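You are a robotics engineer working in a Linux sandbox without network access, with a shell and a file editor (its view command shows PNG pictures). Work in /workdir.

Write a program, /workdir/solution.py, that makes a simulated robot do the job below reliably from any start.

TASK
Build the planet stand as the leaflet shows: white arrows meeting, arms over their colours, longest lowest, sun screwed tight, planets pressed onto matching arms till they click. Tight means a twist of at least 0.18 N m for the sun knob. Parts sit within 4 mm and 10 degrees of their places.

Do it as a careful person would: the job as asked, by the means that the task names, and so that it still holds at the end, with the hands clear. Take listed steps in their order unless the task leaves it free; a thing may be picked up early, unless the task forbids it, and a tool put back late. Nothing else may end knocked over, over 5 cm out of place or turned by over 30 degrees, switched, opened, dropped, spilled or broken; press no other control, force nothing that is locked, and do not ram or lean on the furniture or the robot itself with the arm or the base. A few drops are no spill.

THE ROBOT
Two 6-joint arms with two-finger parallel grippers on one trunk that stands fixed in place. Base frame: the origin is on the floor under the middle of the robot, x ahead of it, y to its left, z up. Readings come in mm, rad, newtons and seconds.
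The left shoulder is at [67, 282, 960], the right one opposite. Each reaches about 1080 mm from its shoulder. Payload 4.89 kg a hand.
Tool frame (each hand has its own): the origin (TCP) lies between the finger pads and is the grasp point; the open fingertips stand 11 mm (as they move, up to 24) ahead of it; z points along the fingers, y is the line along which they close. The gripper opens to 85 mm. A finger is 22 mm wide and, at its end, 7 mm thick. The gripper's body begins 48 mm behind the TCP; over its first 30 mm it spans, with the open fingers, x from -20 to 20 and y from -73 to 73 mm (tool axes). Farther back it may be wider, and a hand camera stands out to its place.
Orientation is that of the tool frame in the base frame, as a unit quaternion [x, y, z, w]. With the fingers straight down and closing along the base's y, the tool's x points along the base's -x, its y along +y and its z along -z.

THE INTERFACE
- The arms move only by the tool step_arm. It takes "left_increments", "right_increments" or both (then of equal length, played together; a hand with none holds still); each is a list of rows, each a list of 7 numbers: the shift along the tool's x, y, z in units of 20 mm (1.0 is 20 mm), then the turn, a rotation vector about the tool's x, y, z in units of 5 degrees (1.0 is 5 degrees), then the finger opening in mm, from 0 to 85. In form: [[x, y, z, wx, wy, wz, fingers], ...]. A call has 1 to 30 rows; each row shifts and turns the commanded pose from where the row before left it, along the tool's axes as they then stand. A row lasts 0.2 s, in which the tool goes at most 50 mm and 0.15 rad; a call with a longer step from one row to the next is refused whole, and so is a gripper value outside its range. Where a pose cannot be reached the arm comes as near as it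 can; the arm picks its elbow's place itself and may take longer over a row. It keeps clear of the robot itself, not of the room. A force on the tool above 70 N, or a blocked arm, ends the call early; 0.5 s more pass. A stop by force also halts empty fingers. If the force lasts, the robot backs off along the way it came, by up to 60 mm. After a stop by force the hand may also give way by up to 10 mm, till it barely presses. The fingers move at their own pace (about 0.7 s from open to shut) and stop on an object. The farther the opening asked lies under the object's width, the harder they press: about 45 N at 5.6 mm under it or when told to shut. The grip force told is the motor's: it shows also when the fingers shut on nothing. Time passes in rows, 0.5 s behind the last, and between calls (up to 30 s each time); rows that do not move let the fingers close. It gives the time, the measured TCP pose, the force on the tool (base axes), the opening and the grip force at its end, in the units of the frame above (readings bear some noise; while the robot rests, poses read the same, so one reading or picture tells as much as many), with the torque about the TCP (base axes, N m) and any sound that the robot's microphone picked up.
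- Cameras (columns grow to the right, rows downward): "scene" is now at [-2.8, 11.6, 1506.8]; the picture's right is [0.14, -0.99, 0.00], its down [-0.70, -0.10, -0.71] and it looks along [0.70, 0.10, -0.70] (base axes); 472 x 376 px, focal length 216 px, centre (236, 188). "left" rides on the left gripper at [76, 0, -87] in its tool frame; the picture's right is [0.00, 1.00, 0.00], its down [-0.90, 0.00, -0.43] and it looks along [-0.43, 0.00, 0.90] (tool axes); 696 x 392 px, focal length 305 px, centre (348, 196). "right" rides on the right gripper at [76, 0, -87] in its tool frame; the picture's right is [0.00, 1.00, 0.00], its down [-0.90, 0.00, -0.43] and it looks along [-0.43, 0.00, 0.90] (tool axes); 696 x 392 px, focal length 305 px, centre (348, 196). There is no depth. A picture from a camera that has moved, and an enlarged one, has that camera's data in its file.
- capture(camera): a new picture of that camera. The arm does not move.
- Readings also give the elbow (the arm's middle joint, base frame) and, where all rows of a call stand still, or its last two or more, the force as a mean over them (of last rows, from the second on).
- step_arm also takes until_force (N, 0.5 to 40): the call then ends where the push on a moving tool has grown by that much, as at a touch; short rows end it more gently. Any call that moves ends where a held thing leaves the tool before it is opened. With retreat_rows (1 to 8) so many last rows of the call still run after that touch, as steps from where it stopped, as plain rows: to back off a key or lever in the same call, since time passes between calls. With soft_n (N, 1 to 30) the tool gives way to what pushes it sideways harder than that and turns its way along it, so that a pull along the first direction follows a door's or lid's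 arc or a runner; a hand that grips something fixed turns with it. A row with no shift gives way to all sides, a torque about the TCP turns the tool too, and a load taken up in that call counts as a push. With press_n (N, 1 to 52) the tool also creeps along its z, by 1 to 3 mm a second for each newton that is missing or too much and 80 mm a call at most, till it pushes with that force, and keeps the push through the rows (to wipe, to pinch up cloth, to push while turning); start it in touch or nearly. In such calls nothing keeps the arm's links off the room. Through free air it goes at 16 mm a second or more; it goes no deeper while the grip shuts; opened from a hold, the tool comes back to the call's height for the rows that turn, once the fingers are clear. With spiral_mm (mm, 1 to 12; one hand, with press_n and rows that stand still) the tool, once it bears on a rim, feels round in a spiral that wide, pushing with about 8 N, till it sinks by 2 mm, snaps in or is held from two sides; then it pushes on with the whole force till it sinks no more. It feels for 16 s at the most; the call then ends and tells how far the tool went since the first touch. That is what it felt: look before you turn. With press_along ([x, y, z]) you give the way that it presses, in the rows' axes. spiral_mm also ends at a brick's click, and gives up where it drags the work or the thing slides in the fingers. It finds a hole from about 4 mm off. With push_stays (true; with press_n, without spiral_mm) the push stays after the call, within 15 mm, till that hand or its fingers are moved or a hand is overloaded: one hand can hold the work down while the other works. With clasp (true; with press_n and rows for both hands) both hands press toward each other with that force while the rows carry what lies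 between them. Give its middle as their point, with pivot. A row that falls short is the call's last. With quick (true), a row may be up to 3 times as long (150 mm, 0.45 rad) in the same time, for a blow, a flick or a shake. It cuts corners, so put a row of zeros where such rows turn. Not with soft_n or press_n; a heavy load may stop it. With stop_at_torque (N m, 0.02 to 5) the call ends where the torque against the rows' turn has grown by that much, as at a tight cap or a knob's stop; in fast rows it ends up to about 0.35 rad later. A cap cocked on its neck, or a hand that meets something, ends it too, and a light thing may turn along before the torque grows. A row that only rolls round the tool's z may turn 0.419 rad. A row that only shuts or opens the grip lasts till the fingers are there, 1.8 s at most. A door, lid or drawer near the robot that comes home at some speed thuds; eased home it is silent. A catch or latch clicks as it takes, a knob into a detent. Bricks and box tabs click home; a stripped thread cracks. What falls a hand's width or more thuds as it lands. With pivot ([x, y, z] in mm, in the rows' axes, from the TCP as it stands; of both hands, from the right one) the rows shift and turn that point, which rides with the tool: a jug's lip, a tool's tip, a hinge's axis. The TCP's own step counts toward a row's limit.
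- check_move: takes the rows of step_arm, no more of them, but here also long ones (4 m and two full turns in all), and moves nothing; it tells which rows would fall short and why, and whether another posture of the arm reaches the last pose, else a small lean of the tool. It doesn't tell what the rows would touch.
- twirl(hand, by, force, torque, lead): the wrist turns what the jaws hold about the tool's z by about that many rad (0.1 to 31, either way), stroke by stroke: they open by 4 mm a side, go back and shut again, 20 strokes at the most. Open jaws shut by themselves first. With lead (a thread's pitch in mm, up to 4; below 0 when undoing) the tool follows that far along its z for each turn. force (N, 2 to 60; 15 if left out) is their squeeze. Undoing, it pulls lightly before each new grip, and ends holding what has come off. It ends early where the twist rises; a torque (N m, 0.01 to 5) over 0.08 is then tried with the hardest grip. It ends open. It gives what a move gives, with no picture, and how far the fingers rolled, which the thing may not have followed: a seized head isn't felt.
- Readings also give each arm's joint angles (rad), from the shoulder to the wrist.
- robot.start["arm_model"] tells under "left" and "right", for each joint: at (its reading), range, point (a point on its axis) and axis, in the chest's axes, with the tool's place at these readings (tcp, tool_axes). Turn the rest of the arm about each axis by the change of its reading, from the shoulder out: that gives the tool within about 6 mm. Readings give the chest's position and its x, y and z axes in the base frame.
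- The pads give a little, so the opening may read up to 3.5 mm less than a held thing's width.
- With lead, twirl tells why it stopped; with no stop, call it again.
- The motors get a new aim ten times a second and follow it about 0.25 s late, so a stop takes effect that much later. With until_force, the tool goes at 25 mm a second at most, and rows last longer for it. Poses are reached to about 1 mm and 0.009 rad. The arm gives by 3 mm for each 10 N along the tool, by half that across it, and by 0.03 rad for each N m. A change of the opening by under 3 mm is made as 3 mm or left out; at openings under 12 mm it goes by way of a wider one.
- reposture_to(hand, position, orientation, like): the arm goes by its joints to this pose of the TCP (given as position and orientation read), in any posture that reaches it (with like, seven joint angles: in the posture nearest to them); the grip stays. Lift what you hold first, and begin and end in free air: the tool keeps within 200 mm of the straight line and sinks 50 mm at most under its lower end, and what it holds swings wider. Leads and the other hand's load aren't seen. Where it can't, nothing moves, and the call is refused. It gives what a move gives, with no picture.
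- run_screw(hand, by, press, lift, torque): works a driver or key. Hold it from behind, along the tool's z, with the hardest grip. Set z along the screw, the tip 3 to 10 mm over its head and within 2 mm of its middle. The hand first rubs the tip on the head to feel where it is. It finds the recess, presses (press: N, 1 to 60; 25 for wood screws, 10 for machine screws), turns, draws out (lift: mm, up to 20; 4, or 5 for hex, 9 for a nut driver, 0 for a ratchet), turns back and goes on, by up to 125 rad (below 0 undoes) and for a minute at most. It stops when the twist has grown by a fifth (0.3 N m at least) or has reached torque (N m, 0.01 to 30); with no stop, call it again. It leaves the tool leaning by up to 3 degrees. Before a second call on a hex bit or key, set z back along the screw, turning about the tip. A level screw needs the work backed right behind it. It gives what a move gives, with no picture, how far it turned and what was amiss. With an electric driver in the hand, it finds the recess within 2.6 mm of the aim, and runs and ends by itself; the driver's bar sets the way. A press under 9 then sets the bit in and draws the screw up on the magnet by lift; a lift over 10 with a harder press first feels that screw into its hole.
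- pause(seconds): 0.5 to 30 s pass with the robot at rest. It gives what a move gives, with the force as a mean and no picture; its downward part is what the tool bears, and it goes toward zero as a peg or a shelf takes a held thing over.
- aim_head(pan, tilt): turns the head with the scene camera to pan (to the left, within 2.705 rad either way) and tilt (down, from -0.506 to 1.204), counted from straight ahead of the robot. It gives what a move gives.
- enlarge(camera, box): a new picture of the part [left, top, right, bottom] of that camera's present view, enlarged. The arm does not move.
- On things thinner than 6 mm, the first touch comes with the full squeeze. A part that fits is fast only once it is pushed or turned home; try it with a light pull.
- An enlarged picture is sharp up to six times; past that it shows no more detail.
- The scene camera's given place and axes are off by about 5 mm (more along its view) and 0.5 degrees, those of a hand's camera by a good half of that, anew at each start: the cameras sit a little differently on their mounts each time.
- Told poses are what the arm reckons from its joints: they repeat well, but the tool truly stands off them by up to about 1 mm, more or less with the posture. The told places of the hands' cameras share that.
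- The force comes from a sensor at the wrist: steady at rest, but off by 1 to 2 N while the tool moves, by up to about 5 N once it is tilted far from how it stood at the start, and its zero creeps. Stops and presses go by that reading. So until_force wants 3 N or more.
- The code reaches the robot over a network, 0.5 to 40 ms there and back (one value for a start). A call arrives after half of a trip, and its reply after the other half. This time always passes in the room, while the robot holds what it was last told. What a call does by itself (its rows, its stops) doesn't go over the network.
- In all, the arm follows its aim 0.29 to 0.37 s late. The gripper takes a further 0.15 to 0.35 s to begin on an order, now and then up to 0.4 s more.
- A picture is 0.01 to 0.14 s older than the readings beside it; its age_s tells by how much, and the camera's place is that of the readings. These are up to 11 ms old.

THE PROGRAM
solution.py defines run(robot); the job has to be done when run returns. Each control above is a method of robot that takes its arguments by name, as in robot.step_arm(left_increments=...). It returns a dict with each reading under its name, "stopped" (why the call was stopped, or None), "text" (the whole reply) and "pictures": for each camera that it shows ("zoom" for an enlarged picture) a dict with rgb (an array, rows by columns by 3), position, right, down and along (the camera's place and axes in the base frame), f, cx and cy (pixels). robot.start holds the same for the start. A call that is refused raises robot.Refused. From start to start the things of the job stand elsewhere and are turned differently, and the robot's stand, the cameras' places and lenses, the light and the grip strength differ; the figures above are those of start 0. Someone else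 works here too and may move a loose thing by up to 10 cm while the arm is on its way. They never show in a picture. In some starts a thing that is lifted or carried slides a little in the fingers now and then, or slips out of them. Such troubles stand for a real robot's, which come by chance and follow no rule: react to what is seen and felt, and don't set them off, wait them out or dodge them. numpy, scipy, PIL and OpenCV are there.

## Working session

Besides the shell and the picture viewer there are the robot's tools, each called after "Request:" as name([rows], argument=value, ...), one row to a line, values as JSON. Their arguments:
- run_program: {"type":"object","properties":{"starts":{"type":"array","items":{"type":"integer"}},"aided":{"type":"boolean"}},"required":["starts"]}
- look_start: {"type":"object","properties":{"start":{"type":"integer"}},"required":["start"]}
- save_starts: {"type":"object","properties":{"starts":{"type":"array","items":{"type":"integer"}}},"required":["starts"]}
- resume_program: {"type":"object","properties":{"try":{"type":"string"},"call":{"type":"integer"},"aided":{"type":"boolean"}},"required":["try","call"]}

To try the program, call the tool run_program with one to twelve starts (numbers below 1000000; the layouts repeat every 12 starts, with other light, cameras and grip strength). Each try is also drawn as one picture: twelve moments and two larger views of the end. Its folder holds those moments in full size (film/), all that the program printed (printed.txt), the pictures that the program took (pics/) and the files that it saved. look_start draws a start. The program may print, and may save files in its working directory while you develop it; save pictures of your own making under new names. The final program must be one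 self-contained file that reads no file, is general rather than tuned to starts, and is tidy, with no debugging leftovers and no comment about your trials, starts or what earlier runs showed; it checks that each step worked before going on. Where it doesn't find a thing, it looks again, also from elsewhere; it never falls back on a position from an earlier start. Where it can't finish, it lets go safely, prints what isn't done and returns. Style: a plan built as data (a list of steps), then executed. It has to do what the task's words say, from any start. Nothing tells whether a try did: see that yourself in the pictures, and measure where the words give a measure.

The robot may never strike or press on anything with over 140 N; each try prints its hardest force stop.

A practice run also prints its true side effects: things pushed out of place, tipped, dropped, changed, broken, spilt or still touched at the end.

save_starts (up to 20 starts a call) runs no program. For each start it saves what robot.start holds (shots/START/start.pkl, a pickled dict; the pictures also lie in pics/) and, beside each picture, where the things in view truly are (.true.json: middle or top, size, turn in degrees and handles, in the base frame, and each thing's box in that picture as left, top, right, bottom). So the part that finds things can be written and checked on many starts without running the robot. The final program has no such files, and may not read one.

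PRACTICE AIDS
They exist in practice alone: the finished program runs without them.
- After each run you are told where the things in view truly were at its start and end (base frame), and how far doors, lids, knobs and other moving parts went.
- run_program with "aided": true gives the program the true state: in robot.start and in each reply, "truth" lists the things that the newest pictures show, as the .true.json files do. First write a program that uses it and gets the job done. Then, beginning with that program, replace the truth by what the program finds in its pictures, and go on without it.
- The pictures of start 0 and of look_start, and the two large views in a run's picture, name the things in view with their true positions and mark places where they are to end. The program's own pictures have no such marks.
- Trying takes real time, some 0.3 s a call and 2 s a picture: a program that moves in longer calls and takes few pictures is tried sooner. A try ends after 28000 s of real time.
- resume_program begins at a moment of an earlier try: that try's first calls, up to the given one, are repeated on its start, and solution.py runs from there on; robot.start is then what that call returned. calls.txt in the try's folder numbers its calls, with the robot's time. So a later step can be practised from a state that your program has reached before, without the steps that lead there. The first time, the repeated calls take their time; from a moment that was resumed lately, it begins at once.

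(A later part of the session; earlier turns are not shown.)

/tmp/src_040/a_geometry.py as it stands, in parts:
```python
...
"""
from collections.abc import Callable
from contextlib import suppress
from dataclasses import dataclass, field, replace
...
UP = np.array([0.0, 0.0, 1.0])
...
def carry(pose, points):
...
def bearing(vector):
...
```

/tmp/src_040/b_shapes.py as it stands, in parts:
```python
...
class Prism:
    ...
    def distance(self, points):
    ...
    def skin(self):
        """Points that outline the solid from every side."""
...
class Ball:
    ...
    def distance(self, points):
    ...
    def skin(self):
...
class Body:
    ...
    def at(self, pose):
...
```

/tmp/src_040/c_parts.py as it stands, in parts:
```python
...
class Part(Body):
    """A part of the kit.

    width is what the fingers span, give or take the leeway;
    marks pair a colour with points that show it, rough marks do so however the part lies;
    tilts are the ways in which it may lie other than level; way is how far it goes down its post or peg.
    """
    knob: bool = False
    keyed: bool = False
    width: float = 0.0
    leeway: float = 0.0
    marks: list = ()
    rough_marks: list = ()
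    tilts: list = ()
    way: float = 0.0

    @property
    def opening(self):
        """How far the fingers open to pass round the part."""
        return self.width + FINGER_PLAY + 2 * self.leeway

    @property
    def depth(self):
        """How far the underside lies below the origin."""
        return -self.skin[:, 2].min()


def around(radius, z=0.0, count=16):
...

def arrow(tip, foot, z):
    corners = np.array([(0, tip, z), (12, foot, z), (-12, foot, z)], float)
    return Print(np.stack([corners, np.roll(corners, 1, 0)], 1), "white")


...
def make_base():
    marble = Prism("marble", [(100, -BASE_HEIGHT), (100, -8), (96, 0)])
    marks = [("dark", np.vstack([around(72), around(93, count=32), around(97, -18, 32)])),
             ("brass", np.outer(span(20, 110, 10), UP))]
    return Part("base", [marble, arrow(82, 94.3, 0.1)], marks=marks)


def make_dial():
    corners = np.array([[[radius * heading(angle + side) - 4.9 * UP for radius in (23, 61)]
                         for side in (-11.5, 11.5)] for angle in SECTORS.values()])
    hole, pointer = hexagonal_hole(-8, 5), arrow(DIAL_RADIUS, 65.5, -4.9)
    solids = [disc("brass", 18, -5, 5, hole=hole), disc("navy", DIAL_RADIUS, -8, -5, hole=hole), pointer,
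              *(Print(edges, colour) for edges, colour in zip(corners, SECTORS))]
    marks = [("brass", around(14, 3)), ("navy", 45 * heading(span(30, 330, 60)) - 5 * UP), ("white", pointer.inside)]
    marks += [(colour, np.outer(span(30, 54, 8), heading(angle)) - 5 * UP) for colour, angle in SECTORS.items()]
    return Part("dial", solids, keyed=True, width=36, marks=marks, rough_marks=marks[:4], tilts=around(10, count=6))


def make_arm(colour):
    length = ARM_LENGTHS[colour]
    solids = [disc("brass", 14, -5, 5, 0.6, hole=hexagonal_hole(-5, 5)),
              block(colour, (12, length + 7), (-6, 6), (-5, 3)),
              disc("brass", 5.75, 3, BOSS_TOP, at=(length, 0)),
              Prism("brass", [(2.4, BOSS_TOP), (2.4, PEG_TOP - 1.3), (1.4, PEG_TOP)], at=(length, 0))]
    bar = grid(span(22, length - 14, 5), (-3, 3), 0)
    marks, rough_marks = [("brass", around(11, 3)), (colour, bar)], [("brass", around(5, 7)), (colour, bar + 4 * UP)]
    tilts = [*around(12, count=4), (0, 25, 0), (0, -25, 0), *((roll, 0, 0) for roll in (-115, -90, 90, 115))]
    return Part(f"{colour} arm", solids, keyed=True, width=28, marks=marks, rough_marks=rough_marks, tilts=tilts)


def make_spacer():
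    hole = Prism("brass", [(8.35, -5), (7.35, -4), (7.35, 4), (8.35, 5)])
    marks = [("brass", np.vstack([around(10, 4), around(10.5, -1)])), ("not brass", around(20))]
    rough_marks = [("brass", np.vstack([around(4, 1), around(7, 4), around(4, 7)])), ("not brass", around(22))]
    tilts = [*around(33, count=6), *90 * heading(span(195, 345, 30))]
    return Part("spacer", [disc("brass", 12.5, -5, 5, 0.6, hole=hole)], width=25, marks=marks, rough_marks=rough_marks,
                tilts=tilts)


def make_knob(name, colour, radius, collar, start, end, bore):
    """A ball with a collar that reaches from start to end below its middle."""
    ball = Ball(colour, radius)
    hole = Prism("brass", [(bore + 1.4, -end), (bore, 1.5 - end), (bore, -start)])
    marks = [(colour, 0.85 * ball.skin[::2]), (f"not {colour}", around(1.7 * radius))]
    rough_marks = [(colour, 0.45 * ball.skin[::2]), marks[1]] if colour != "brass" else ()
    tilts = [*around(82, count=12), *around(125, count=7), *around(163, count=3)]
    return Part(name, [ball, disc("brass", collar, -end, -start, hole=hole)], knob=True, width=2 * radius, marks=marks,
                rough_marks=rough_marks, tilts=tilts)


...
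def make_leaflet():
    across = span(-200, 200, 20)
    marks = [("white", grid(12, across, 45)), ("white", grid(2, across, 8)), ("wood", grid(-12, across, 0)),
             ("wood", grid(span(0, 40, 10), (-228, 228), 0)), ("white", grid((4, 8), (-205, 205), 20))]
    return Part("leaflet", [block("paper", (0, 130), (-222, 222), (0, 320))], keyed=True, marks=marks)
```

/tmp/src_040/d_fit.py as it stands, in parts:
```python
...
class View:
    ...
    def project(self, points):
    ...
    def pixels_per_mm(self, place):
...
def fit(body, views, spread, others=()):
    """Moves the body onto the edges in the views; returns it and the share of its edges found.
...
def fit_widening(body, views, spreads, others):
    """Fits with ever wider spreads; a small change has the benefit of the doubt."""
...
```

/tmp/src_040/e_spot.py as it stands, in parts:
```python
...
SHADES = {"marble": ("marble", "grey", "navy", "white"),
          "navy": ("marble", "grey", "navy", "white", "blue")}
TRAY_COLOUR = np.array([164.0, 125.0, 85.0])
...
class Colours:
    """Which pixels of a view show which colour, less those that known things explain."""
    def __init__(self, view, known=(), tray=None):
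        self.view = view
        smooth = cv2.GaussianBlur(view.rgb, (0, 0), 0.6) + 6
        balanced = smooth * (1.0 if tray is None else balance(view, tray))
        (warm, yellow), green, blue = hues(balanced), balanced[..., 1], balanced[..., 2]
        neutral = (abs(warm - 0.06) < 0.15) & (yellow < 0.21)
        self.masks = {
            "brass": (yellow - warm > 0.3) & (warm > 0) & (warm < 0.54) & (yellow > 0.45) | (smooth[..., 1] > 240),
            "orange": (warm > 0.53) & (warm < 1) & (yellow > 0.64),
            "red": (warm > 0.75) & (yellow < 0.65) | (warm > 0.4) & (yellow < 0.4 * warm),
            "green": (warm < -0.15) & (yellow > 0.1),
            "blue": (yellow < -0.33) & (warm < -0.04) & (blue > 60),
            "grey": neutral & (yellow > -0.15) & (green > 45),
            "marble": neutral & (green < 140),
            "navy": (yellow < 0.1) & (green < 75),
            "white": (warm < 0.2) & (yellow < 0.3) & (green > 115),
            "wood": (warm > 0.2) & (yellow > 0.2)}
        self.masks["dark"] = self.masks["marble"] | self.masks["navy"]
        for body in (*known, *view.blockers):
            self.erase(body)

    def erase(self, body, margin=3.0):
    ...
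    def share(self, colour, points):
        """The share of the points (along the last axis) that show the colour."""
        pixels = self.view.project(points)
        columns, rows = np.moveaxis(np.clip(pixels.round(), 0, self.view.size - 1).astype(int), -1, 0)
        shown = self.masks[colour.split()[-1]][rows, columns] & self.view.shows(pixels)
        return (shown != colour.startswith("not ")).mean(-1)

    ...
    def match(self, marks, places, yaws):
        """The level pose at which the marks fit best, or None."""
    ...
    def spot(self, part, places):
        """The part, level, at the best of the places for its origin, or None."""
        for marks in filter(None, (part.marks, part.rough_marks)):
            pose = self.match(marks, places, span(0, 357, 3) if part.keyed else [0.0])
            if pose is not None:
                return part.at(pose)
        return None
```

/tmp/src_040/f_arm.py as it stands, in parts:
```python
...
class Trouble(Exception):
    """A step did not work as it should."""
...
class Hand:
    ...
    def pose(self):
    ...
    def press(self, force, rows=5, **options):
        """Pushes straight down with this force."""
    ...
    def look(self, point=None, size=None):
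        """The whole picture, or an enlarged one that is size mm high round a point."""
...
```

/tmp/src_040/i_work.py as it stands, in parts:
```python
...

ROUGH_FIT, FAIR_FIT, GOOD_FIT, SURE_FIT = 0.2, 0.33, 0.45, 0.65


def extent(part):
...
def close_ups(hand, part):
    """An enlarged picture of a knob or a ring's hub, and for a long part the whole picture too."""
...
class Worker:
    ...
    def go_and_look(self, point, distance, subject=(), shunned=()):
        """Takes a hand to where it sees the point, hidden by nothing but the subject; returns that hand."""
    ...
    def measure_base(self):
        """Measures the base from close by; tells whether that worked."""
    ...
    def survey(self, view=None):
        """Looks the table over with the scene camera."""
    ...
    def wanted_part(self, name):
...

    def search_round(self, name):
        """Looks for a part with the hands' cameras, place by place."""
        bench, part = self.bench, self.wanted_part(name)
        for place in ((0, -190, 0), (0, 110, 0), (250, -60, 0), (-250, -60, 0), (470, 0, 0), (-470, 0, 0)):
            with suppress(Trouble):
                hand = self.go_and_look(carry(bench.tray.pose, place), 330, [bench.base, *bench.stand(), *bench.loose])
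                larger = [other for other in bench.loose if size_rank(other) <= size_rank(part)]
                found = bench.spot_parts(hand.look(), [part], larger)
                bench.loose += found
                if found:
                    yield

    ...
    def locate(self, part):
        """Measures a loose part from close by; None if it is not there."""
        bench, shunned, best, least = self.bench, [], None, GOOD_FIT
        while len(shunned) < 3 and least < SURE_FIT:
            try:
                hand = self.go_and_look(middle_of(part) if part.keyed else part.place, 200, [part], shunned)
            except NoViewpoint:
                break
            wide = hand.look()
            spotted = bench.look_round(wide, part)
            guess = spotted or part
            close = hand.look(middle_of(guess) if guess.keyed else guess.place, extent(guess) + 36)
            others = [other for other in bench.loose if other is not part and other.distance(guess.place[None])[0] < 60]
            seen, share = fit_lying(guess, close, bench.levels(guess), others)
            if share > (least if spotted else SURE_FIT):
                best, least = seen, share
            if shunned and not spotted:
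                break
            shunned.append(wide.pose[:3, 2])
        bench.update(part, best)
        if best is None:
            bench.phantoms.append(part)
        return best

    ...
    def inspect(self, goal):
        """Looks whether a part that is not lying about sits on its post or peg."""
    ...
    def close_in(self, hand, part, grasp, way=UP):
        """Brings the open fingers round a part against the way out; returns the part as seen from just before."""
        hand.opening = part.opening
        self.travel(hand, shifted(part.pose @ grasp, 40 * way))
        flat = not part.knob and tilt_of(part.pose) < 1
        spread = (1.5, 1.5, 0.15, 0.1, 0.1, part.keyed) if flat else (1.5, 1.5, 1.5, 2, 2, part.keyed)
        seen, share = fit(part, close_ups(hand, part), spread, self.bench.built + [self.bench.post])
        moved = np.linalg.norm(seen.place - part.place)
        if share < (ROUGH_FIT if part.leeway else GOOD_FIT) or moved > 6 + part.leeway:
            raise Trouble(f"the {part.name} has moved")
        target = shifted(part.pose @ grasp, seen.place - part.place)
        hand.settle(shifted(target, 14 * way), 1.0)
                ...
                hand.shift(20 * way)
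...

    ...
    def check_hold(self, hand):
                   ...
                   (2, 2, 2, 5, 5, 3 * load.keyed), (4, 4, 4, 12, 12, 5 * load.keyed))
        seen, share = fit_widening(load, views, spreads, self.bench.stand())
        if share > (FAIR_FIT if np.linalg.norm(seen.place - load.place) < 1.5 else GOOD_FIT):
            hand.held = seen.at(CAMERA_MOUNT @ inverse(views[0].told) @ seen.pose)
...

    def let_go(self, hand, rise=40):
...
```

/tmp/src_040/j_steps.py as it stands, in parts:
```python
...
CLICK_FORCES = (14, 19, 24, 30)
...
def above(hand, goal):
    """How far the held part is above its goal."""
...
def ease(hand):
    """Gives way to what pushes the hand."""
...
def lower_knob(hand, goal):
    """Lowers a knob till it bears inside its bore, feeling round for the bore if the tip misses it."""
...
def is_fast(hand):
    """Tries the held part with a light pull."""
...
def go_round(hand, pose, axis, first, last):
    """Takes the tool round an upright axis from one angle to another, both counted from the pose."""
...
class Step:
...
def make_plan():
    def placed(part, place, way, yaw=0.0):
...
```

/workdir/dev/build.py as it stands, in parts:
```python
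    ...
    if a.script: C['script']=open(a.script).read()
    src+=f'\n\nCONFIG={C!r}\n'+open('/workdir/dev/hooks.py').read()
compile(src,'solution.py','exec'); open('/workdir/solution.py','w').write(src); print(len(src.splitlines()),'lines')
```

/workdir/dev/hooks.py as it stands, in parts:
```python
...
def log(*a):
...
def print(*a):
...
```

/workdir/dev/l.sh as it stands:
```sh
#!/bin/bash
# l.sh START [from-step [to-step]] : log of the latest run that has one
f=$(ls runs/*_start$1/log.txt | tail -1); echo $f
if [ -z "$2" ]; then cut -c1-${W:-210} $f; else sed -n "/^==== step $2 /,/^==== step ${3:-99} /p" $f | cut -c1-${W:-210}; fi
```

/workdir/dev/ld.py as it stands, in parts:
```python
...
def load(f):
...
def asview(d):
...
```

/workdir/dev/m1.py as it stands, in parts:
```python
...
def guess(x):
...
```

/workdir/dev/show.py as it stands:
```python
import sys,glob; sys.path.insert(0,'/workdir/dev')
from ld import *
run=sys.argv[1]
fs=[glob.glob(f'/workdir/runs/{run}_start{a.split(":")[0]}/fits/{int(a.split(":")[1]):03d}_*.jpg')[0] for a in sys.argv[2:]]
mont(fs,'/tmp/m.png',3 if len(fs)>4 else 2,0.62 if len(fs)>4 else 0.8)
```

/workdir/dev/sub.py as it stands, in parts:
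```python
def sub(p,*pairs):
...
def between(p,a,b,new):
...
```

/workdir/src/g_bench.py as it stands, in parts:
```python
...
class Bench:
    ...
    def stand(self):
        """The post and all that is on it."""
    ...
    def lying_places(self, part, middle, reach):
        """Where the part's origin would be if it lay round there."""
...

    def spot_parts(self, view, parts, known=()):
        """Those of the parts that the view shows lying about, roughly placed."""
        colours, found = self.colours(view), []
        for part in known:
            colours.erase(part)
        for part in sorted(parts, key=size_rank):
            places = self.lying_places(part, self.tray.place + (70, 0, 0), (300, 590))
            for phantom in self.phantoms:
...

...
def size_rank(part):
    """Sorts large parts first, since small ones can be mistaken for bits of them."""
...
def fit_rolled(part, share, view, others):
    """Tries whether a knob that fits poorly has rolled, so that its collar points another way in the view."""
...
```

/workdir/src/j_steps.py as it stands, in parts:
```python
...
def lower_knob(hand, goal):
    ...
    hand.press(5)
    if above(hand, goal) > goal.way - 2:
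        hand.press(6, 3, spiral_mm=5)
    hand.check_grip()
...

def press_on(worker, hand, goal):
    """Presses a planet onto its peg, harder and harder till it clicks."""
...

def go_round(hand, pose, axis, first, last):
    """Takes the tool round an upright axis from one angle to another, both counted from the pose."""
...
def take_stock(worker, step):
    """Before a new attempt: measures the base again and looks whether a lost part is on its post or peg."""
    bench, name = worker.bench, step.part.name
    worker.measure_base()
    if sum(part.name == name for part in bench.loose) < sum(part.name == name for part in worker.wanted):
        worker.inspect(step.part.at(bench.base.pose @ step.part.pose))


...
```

```bash
cd /workdir && W=190 dev/l.sh 83 8 9 | grep "locate spacer\|grasp\|close_in\|##\|take_hold" ; grep -a -v WARN /tmp/k1.out | tr -d '\0'; python3 dev/show.py 041 75:102 75:103 75:139 75:157 2>/dev/null; grep -n "^269 \|^290 \|^310 " runs/041_start75/ft.txt runs/041_start75/calls.txt | cut -c1-250
```

```text
   fit100 locate spacer q=0.95 at [762.93 -74.25 753.16] d [-0.15  2.09  0.11] rot [ 0.02 -0.02 -0.  ] tilt 0.0 yaw -0.0
   grasp spacer 3.76 right (31, 180) 0.3s
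309 441s r travel<close_in<take_hold n=5  758.9 -77.9 815.4 F -1.3 0.1 0.3 T 0.03 -0.14 -0.09 w 35.7 0.0  
   fit101 close_in spacer q=0.94 at [762.98 -74.21 753.44] d [0.04 0.04 0.28] rot [ 0.05 -0.05  0.  ] tilt 0.1 yaw -0.0
311 442s r settle<close_in n=2  758.5 -78.4 789.2 F -1.1 -0.1 0.0 T 0.05 -0.13 -0.06 w 35.7 0.0  
312 443s r close_in<take_hold n=4 {'until_force': 5} 758.5 -77.5 783.4 F -0.8 0.3 -0.6 T 0.04 -0.13 -0.07 w 35.7 0.1 stopped in row 4 (right hand): FORCE 
313 444s r shift<close_in n=2  758.1 -77.7 803.4 F -1.3 -0.2 -0.8 T 0.1 -0.2 -0.09 w 35.7 0.1  
## [313] spacer: the fingers met something at the spacer
   fit115 locate spacer q=0.95 at [763.31 -74.94 753.14] d [-0.24 -0.69  0.09] rot [ 0.02 -0.02  0.  ] tilt 0.0 yaw 0.0
   grasp spacer 3.74 right (31, 180) 0.3s
331 476s r travel<close_in<take_hold n=9  757.8 -74.7 815.0 F -0.3 0.3 0.2 T -0.01 -0.05 -0.04 w 35.7 0.1  
   fit116 close_in spacer q=0.88 at [763.47 -75.16 753.37] d [ 0.16 -0.22  0.23] rot [-0.   -0.06 -0.  ] tilt 0.1 yaw -0.0
333 477s r settle<close_in n=2  757.8 -75.3 790.0 F -1.2 0.6 0.0 T -0.06 -0.16 -0.07 w 35.7 0.0  
334 478s r close_in<take_hold n=4 {'until_force': 5} 758.3 -75.7 781.3 F -0.3 0.3 -0.9 T 0.0 -0.11 -0.05 w 35.7 0.0 stopped in row 4 (right hand): FORCE 
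335 479s r shift<close_in n=2  757.2 -75.7 801.8 F -0.5 0.6 -0.3 T -0.05 -0.09 -0.08 w 35.7 0.1  
## [335] spacer: the fingers met something at the spacer
   fit130 locate spacer q=0.95 at [745.28 -55.5  753.14] d [-1.78  0.69  0.1 ] rot [ 0.02 -0.02 -0.  ] tilt 0.0 yaw -0.0
   grasp spacer 4.01 right (31, 180) 0.3s
   grasp spacer 1.54 right (26, 0) 0.2s
352 510s r travel<close_in<take_hold n=5  746.2 -52.6 814.7 F 0.5 0.5 -0.6 T -0.14 0.05 -0.02 w 35.3 0.1  
   fit131 close_in spacer q=0.96 at [744.99 -55.59 753.27] d [-0.29 -0.1   0.13] rot [ 0.01 -0.01  0.  ] tilt 0.0 yaw -0.0
354 511s r settle<close_in n=2  746.2 -53.1 789.3 F 0.5 1.1 -0.5 T -0.21 0.05 0.01 w 35.3 0.0  
355 513s r close_in<take_hold n=4 {'until_force': 5} 746.3 -51.8 783.1 F 0.4 0.7 0.3 T -0.13 0.03 -0.01 w 35.3 0.0 stopped in row 4 (right hand): FORCE 
356 513s r shift<close_in n=1  746.0 -52.8 802.7 F 0.9 0.9 -0.7 T -0.21 0.11 -0.04 w 35.3 0.0  
## [356] spacer: the fingers met something at the spacer
   fit145 locate spacer q=0.98 at [763.21 -74.92 753.13] d [ 1.68 -1.92  0.08] rot [ 0.01 -0.02  0.  ] tilt 0.0 yaw 0.0
   grasp spacer 3.75 right (31, 180) 0.3s
   grasp spacer 1.5 right (26, 180) 0.2s
373 546s r travel<close_in<take_hold n=15  766.2 -78.0 816.1 F -0.5 0.0 -0.6 T 0.01 -0.01 -0.03 w 34.9 0.1  
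   fit146 close_in spacer q=0.93 at [762.5  -74.96 753.37] d [-0.71 -0.04  0.24] rot [ 0.05  0.03 -0.  ] tilt 0.1 yaw -0.0
375 548s r settle<close_in n=2  764.6 -77.6 788.6 F -0.5 0.1 -0.2 T -0.02 -0.04 -0.02 w 34.9 0.0  
376 549s r close_in<take_hold n=4 {'until_force': 5} 764.4 -77.5 776.0 F -0.2 -0.1 -1.0 T 0.04 0.04 -0.02 w 34.9 0.0  
377 550s r rest<grip<take_hold<pick_up n=1  764.5 -77.4 776.3 F 0.4 0.0 -0.2 T 0.0 0.07 0.01 w 24.8 26.1  
   fit149 locate spacer q=0.96 at [771.75 -15.59 753.13] d [-0.48 -0.57  0.08] rot [ 0.01 -0.03  0.  ] tilt 0.0 yaw -0.0
   grasp spacer 3.62 right (31, 180) 0.4s
389 571s r travel<close_in<take_hold n=7  768.2 -20.1 816.0 F -0.8 -0.7 -0.1 T 0.11 -0.09 -0.02 w 35.7 0.1  
   fit150 close_in spacer q=0.91 at [771.76 -15.04 753.4 ] d [0.01 0.55 0.26] rot [ 0.04 -0.04  0.  ] tilt 0.1 yaw -0.0
391 573s r settle<close_in n=2  768.2 -19.1 788.3 F -0.9 0.2 -0.2 T 0.03 -0.09 -0.08 w 35.3 0.1  
392 574s r settle<close_in n=1  768.3 -19.8 789.4 F -0.9 0.4 -0.5 T 0.02 -0.12 -0.1 w 35.7 0.1  
393 575s r close_in<take_hold n=4 {'until_force': 5} 767.9 -19.1 775.8 F -0.8 -0.9 -0.2 T 0.16 -0.1 -0.03 w 35.3 0.1  
394 576s r rest<grip<take_hold<pick_up n=1  767.8 -19.1 775.9 F -1.3 -0.5 0.0 T 0.16 -0.12 -0.05 w 24.8 27.0  
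039_start61/fits/169_close_in_grey_planet.jpg q 0.54 ev 0.25 -> q 0.54 ev 0.25 ang 0 t 2.2
039_start61/fits/170_check_hold_grey_planet.jpg q 0.62 ev 0.44 -> q 0.62 ev 0.44 ang 0 t 2.7
039_start61/fits/175_close_in_red_planet.jpg q 0.56 ev 0.25 -> q 0.70 ev 0.36 ang 6 t 2.6
039_start62/fits/227_close_in_green_planet.jpg q 0.52 ev 0.64 -> q 0.52 ev 0.64 ang 0 t 2.6
039_start63/fits/135_close_in_grey_planet.jpg q 0.52 ev 0.25 -> q 0.70 ev 0.58 ang 8 t 2.3
039_start64/fits/305_close_in_green_planet.jpg q 0.43 ev -0.72 -> q 0.64 ev -0.72 ang 36 t 2.8
039_start65/fits/206_close_in_green_planet.jpg q 0.74 ev 0.61 -> q 0.91 ev 0.64 ang 5 t 1.8
039_start66/fits/188_close_in_green_planet.jpg q 0.52 ev -0.61 -> q 0.56 ev -0.44 ang 39 t 1.4
039_start66/fits/189_check_hold_green_planet.jpg q 0.50 ev -0.56 -> q 0.76 ev -0.56 ang 60 t 1.1
039_start66/fits/227_close_in_grey_planet.jpg q 0.54 ev 0.69 -> q 0.54 ev 0.69 ang 0 t 1.7
039_start69/fits/157_check_hold_green_planet.jpg q 0.58 ev -0.67 -> q 0.58 ev -0.67 ang 0 t 1.4
039_start69/fits/181_close_in_green_planet.jpg q 0.06 ev -0.44 -> q 0.06 ev -0.44 ang 0 t 0.0
039_start69/fits/210_check_hold_grey_planet.jpg q 0.61 ev 0.47 -> q 0.61 ev 0.47 ang 0 t 2.3
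039_start70/fits/301_close_in_blue_planet.jpg q 0.73 ev 0.39 -> q 0.90 ev 0.53 ang 7 t 0.6
270 [[ 0.06  0.64  0.75  0.82  0.9   0.95  0.99]
 [-0.72 -0.26  0.39  0.58  0.61  0.75  1.  ]
 [ 0.    0.    0.    0.    0.52  2.35  3.3 ]]
041_start78/fits/156_check_hold_red_planet.jpg q 0.73 ev -0.36 -> q 0.73 ev -0.36 ang 0 t 1.9
041_start78/fits/160_check_hold_blue_planet.jpg q 0.75 ev 0.64 -> q 0.78 ev 0.67 ang 5 t 5.6
041_start79/fits/122_close_in_sun.jpg q 0.97 ev -0.28 -> q 0.97 ev -0.28 ang 0 t 0.0
041_start79/fits/146_check_hold_red_planet.jpg q 0.78 ev -0.03 -> q 0.78 ev -0.03 ang 0 t 6.4
163 [[ 0.23  0.68  0.75  0.82  0.91  0.96  0.98]
 [-0.75 -0.28  0.31  0.55  0.61  0.67  0.81]
 [ 0.    0.    0.    0.    3.47  5.53  7.27]]
runs/041_start75/ft.txt:329:269 439.5 0 399.8 410.7 1088.5 0.002 1.0 -0.001 -0.001 -0.2 -1.3 -0.1 0.19 -0.03 -0.01 85.2
runs/041_start75/ft.txt:330:269 439.5 1 799.8 -96.2 784.3 -0.488 0.843 0.115 0.197 -1.6 -1.1 1.7 0.17 -0.15 0.0 35.2
runs/041_start75/ft.txt:357:290 475.7 0 400.5 409.8 1088.4 0.001 1.0 0.001 -0.001 0.7 -1.0 -0.2 0.18 0.1 0.01 85.2
runs/041_start75/ft.txt:358:290 475.7 1 801.2 -97.1 783.2 0.689 -0.689 -0.161 -0.16 -0.9 -1.8 1.0 0.11 -0.12 -0.05 35.2
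runs/041_start75/ft.txt:383:310 511.0 0 399.9 410.1 1088.1 0.001 1.0 0.001 0.001 0.1 -0.6 0.2 0.13 0.01 0.01 85.2
runs/041_start75/ft.txt:384:310 511.0 1 796.2 -95.6 778.3 -0.25 0.931 0.069 0.255 -1.5 -1.0 0.9 0.02 -0.16 0.04 34.8
runs/041_start75/calls.txt:269:269 439.5 s step_arm
runs/041_start75/calls.txt:290:290 475.7 s step_arm
runs/041_start75/calls.txt:310:310 511.0 s step_arm
```

View /tmp/m.png

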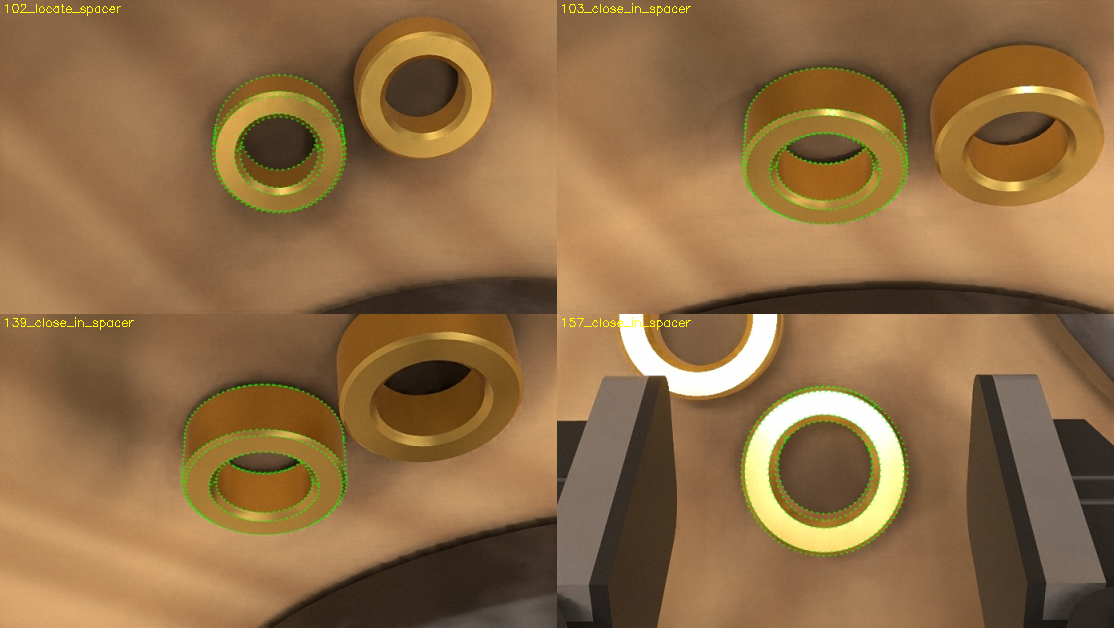

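```bash
cd /workdir && python3 - <<'EOF'
import glob,re,numpy as np
n=0;over=0
for f in sorted(glob.glob('runs/0*/log.txt')):
    if not re.match(r'runs/0(27|29|30|39|41)',f): continue
    L=open(f).read().splitlines(); base=None
    for i,l in enumerate(L):
        if l.startswith('   base ['): base=np.array(re.findall(r'-?[\d.]+',l.split(']')[0]),float)
        if l.startswith('==== step'): name=' '.join(l.split()[3:5])
        if 'held thing left' in l and not any('TEST DROP' in x for x in L[i-2:i]):
            p=np.array(re.search(r'(-?[\d.]+) (-?[\d.]+) (-?[\d.]+) F',l).groups(),float)
            d=np.linalg.norm((p-base)[:2]); n+=1; over+=d<115
            if d<140: print(f[5:-8],name,l.split()[3],round(d),round(p[2]))
print(n,over)
EOF
cat > /tmp/tdial.py <<'EOF'
import sys; sys.path.insert(0,'dev')
from ld import *
ims=[]
for n in (347,356,358,366):
    bench,view,parts=load(f'runs/041_start73/survey{n}.pkl'); view=asview(view)
    c=view.project(bench.base.place); r=int(135*view.pixels_per_mm(bench.base.place))
    C=Colours(view,[],bench.tray)
    row=[]
    for m in (view.rgb[:,:,::-1], np.dstack([C.masks['blue']*255,C.masks['grey']*255,C.masks['brass']*255])):
        row.append(cv2.resize(cv2.getRectSubPix(np.ascontiguousarray(m).astype(np.uint8),(2*r,2*r),tuple(map(float,c))),(340,340),interpolation=cv2.INTER_CUBIC))
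    ims.append(np.vstack(row))
cv2.imwrite('/tmp/m.png',np.hstack(ims))
EOF
python3 /tmp/tdial.py
```

```text
027_start2 sun call go_round<stroke<stroke 9 920
027_start2 sun call go_round<stroke<stroke 13 927
027_start2 sun call go_round<stroke<stroke 11 920
029_start42 spacer call travel<line_up 130 907
029_start45 orange arm travel<line_up 98 893
029_start45 orange arm shift<pick_up 134 815
039_start62 sun call go_round<stroke<stroke 9 932
039_start65 orange planet travel<line_up 118 905
36 5
```

View /tmp/m.png

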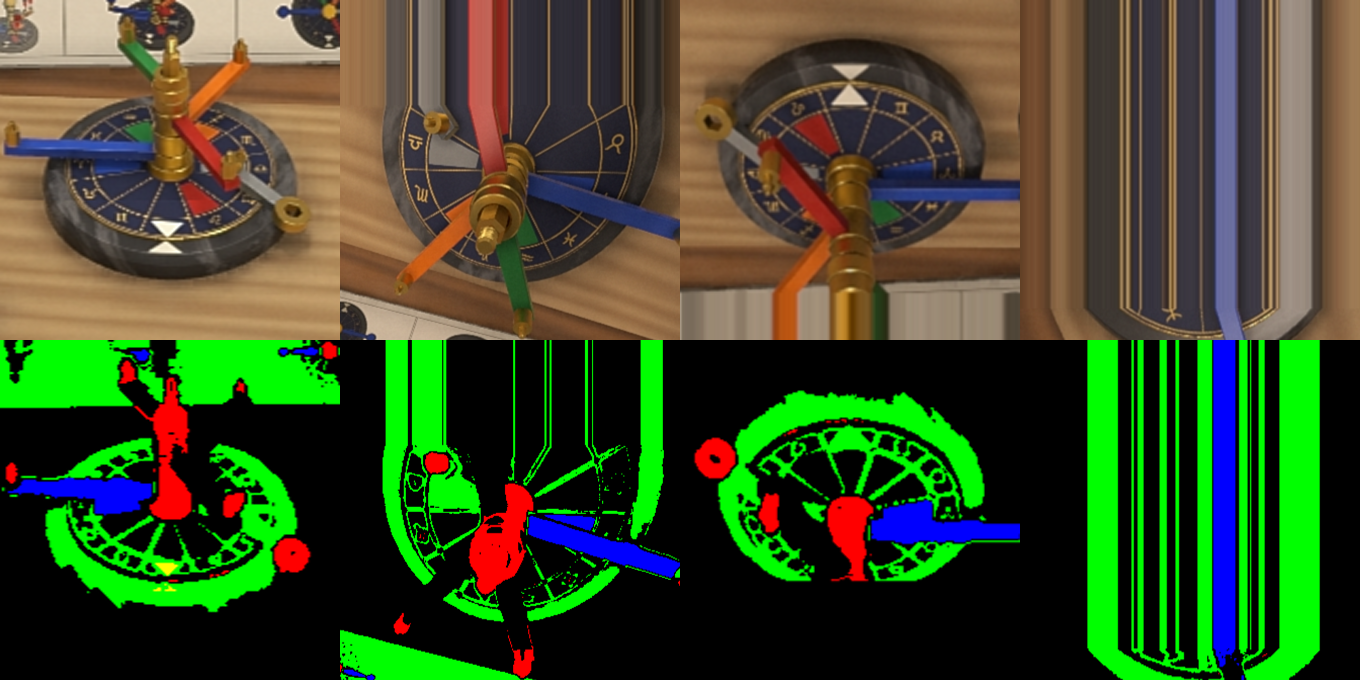

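```bash
cd /workdir && cat > /tmp/p4.py <<'EOF'
import sys; sys.path.insert(0,'/workdir/dev')
from sub import *
sub('src/a_geometry.py',('from collections.abc import Callable\n','from collections import Counter\nfrom collections.abc import Callable\n'))
sub('src/c_parts.py',
('''    marks pair a colour with points that show it, rough marks do so however the part lies;
''','''    looks are sets of marks, from exact to rough, and a mark pairs a colour with points that show it;
'''),
('''    marks: list = ()
    rough_marks: list = ()
''','''    looks: list = ()
'''),
('''def arrow(tip''','''def in_shades(colour, marks):
    """The marks, and for a colour that the base's own can be taken for, the same in its bright shade."""
    bright = [(name.replace(colour, f"bright {colour}"), points) for name, points in marks]
    return [marks, bright] if colour in ("grey", "blue") else [marks]


def arrow(tip'''),
('arrow(82, 94.3, 0.1)], marks=marks)','arrow(82, 94.3, 0.1)], looks=[marks])'),
('width=36, marks=marks, rough_marks=marks[:4], tilts','width=36, looks=[marks, marks[:4]], tilts'),
('''    marks, rough_marks = [("brass", around(11, 3)), (colour, bar)], [("brass", around(5, 7)), (colour, bar + 4 * UP)]
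''','''    marks, rough = [("brass", around(11, 3)), (colour, bar)], [("brass", around(5, 7)), (colour, bar + 4 * UP)]
'''),
('width=28, marks=marks, rough_marks=rough_marks, tilts=tilts)','width=28, looks=[marks, *in_shades(colour, rough)], tilts=tilts)'),
('    rough_marks = [("brass", np.vstack([around(4, 1)','    rough = [("brass", np.vstack([around(4, 1)'),
('''width=25, marks=marks, rough_marks=rough_marks,
                tilts=tilts)''','''width=25, looks=[marks, rough], tilts=tilts)'''),
('''    rough_marks = [(colour, 0.45 * ball.skin[::2]), marks[1]] if colour != "brass" else ()
''','''    rough = in_shades(colour, [(colour, 0.45 * ball.skin[::2]), marks[1]]) if colour != "brass" else []
'''),
('''knob=True, width=2 * radius, marks=marks,
                rough_marks=rough_marks, tilts=tilts)''','''knob=True, width=2 * radius,
                looks=[marks, *rough], tilts=tilts)'''),
('keyed=True, marks=marks)','keyed=True, looks=[marks])'))
sub('src/e_spot.py',
('''          "navy": ("marble", "grey", "navy", "white", "blue")}''','''          "navy": ("marble", "grey", "navy", "white", "blue"),
          "white": ("white", "bright grey"),
          "grey": ("grey", "bright grey"),
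          "blue": ("blue", "bright blue")}'''),
('''        self.masks["dark"] = self.masks["marble"] | self.masks["navy"]
''','''        self.masks["dark"] = self.masks["marble"] | self.masks["navy"]
        self.masks["bright grey"] = self.masks["grey"] & (green > 88)
        self.masks["bright blue"] = self.masks["blue"] & (blue > 90)
'''),
('self.masks[colour.split()[-1]]','self.masks[colour.removeprefix("not ")]'),
('for marks in filter(None, (part.marks, part.rough_marks)):','for marks in part.looks:'))
sub('src/i_work.py',
('''ROUGH_FIT, FAIR_FIT, GOOD_FIT, SURE_FIT = 0.2, 0.33, 0.45, 0.65
''','''ROUGH_FIT, FAIR_FIT, GOOD_FIT, SURE_FIT = 0.2, 0.33, 0.45, 0.65
SEARCH_PLACES = ((0, -40), (0, -40), (0, -190), (0, 110), (250, -60), (-250, -60), (470, 0), (-470, 0))
'''),
('''    def search_round(self, name):
        """Looks for a part with the hands' cameras, place by place."""
        bench, part = self.bench, self.wanted_part(name)
        for place in ((0, -190, 0), (0, 110, 0), (250, -60, 0), (-250, -60, 0), (470, 0, 0), (-470, 0, 0)):
            with suppress(Trouble):
                hand = self.go_and_look(carry(bench.tray.pose, place), 330, [bench.base, *bench.stand(), *bench.loose])
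                larger = [other for other in bench.loose if size_rank(other) <= size_rank(part)]
                found = bench.spot_parts(hand.look(), [part], larger)
''','''    def missing(self):
        """The wanted parts that are not known to lie anywhere."""
        names = Counter(part.name for part in self.wanted) - Counter(part.name for part in self.bench.loose)
        return [self.wanted_part(name) for name in names.elements()]

    def search_round(self, name):
        """Looks for a part with the hands' cameras, place by place, each time from another side."""
        bench, part, rays = self.bench, self.wanted_part(name), []
        for place in SEARCH_PLACES:
            with suppress(Trouble):
                subject = [bench.base, *bench.stand(), *bench.loose]
                view = self.go_and_look(carry(bench.tray.pose, (*place, 0)), 330, subject, rays[-1:]).look()
                rays.append(view.pose[:3, 2])
                larger = [other for other in bench.loose if size_rank(other) <= size_rank(part)]
                found = bench.spot_parts(view, [part], larger)
'''),
('''            others = [other for other in bench.loose if other is not part and other.distance(guess.place[None])[0] < 60]
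''','''            bench.loose += bench.spot_parts(wide, self.missing(), [guess, *bench.loose], guess.place, (70, 70))
            others = [other for other in (*bench.loose, *bench.stand())
                      if other is not part and other.distance(guess.place[None])[0] < 60]
'''),
('''        seen, share = fit(part, close_ups(hand, part), spread, self.bench.built + [self.bench.post])
''','''        views, stand = close_ups(hand, part), self.bench.built + [self.bench.post]
        seen, share = fit_rolled(*fit(part, views, spread, stand), views[0], stand)
'''),
('''        seen, share = fit_widening(load, views, spreads, self.bench.stand())
''','''        stand = self.bench.stand()
        seen, share = fit_rolled(*fit_widening(load, views, spreads, stand), views[0], stand)
'''))
sub('src/g_bench.py',
('''    def spot_parts(self, view, parts, known=()):
        """Those of the parts that the view shows lying about, roughly placed."""
        colours, found = self.colours(view), []
''','''    def spot_parts(self, view, parts, known=(), middle=None, reach=(300, 590)):
        """Those of the parts that the view shows lying about, or within reach of a middle, roughly placed."""
        colours, found = self.colours(view), []
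        middle = self.tray.place + (70, 0, 0) if middle is None else middle
'''),
('self.lying_places(part, self.tray.place + (70, 0, 0), (300, 590))','self.lying_places(part, middle, reach)'))
sub('src/j_steps.py',
('''    if above(hand, goal) > goal.way - 2:
        hand.press(6, 3, spiral_mm=5)''','''    if above(hand, goal) > goal.way - 3.2:
        hand.press(6, 3, spiral_mm=5)'''),
('''    """Before a new attempt: measures the base again and looks whether a lost part is on its post or peg."""
    bench, name = worker.bench, step.part.name
    worker.measure_base()
    if sum(part.name == name for part in bench.loose) < sum(part.name == name for part in worker.wanted):
        worker.inspect(step.part.at(bench.base.pose @ step.part.pose))
''','''    """Before a new attempt: measures the base again and looks for a lost part, first on its post or peg."""
    bench = worker.bench
    worker.measure_base()
    if any(part.name == step.part.name for part in worker.missing()):
        worker.inspect(step.part.at(bench.base.pose @ step.part.pose))
        if not bench.perched:
            worker.survey()
'''))
between('src/j_steps.py','def press_on(','def go_round(','''def click(hand, goal):
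    """Presses a planet onto its peg, harder and harder till it clicks."""
    hand.heard = ""
    lower_knob(hand, goal)
    start = hand.pose
    for force in CLICK_FORCES:
        on_peg = -5 < above(hand, goal) < goal.way - 2 and np.linalg.norm((hand.pose - start)[:2, 3]) < 3.5
        if on_peg and "snap" not in hand.heard:
            hand.press(force, 6)
    ease(hand)
    if "snap" not in hand.heard:
        raise Trouble(f"the {goal.name} has not clicked")


def press_on(worker, hand, goal):
    """Clicks a planet into place, unless it is fast there already."""
    if above(hand, goal) > goal.way or not is_fast(hand):
        click(hand, goal)
    worker.let_go(hand)


''')
EOF
python3 /tmp/p4.py; python3 --version; awk 'length>120{print FILENAME": "FNR": "length": "$0}' src/*.py
cat > /tmp/tdial2.py <<'EOF'
import sys,time; sys.path.insert(0,'dev')
from ld import *
new={s.part.name:s.part for s in make_plan()}
def fix(bench):
    bench.loose=[new[p.name].at(p.pose) for p in bench.loose]; bench.phantoms=[]
for f in sorted(glob.glob('runs/041_start73/survey*.pkl'),key=lambda f:int(f.split('survey')[1][:-4]))[1:16]:
    bench,view,parts=load(f); view=asview(view); fix(bench); parts=[new[p.name] for p in parts]
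    view.blockers=[b for b in view.blockers]
    t=time.time(); r=bench.spot_parts(view,parts,[p for p in bench.loose if p.keyed and p.name!='grey arm'] if len(parts)==1 else [])
    print(f,[(p.name,p.place.round(),round(bearing(p.pose[:3,0]))) for p in r if 'grey' in p.name],round(time.time()-t,1))
EOF
python3 /tmp/tdial2.py
```

```text
Python 3.13.15
runs/041_start73/survey347.pkl [('grey arm', array([827., -59., 754.]), 30), ('grey planet', array([837., 424., 761.]), 0)] 1.7
runs/041_start73/survey353.pkl [('grey arm', array([827., -59., 754.]), 30), ('grey planet', array([837., 424., 761.]), 0)] 1.8
runs/041_start73/survey356.pkl [('grey arm', array([842., -17., 781.]), -63)] 0.2
runs/041_start73/survey358.pkl [('grey arm', array([834., 406., 754.]), 63)] 0.4
runs/041_start73/survey366.pkl [('grey arm', array([838., 402., 754.]), 93)] 0.3
runs/041_start73/survey370.pkl [('grey arm', array([806., -50., 754.]), 51)] 0.3
runs/041_start73/survey374.pkl [] 0.2
runs/041_start73/survey377.pkl [] 0.3
runs/041_start73/survey393.pkl [('grey arm', array([826., -60., 754.]), 30), ('grey planet', array([837., 424., 761.]), 0)] 1.8
runs/041_start73/survey399.pkl [('grey arm', array([831., 405., 754.]), 54), ('grey planet', array([825., -40., 785.]), 0)] 2.0
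runs/041_start73/survey407.pkl [] 0.3
runs/041_start73/survey409.pkl [('grey arm', array([834., 405., 754.]), 63)] 0.5
runs/041_start73/survey411.pkl [('grey arm', array([837., 405., 754.]), 78)] 0.4
runs/041_start73/survey416.pkl [('grey arm', array([809., -51., 754.]), 60)] 0.4
runs/041_start73/survey419.pkl [] 0.2
```

```bash
cd /workdir && python3 dev/build.py --cases 041_start73:9:333
```

```text
041_start73 call 333 480s
2280 lines
```

Request:
resume_program(try="041_start73", call=333)

```text
start 73: the program ran to its end; ended at 704 s after 106 calls; force stops 0; side effects: none; picture: runs/042_start73/film.png
truly, at the start (base frame, mm): zodiac dial middle [890.0, 280.0, 755.0], turned -65.0 degrees; blue planet arm middle [887.0, -384.0, 764.0], turned -86.0 degrees; brass spacer middle [676.0, -380.0, 754.0], turned -108.0 degrees; orange planet arm middle [792.0, -367.0, 764.0], turned -52.0 degrees; brass spacer middle [880.0, -224.0, 754.0], turned -90.0 degrees; red planet arm middle [825.0, -196.0, 764.0], turned -90.0 degrees; brass spacer middle [729.0, -254.0, 754.0], turned -7.0 degrees; green planet arm middle [685.0, -143.0, 764.0], turned -142.0 degrees; brass spacer middle [935.0, -275.0, 754.0], turned 170.0 degrees; grey planet arm middle [917.0, -112.0, 764.0], turned 18.0 degrees; brass spacer middle [656.0, -266.0, 752.0], turned 69.0 degrees; blue planet middle [712.0, 176.0, 765.0], turned -17.0 degrees; orange planet middle [707.0, 314.0, 765.0], turned -170.0 degrees; red planet middle [683.0, 486.0, 752.0], turned 45.0 degrees; green planet middle [750.0, 490.0, 752.0], turned 91.0 degrees; grey planet middle [838.0, 417.0, 760.0], turned -76.0 degrees
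truly, at the end (base frame, mm): zodiac dial middle [860.0, 34.0, 779.0], turned -90.0 degrees; blue planet arm middle [860.0, 92.0, 801.0], turned 90.0 degrees; orange planet arm middle [902.0, 10.0, 821.0], turned -30.0 degrees; brass spacer middle [859.0, 34.0, 861.0], turned -104.0 degrees; red planet arm middle [825.0, 15.0, 841.0], turned -150.0 degrees; green planet arm middle [888.0, 51.0, 861.0], turned 30.0 degrees; brass spacer middle [926.0, -251.0, 754.0], turned 170.0 degrees; grey planet arm middle [860.0, 9.0, 880.0], turned -90.0 degrees; blue planet middle [713.0, 178.0, 765.0], turned 69.0 degrees; orange planet middle [709.0, 306.0, 766.0], turned -82.0 degrees; sun knob middle [740.0, 245.0, 768.0], turned 93.0 degrees
[360 572s] grey arm: the grey arm cannot be grasped where it lies
```

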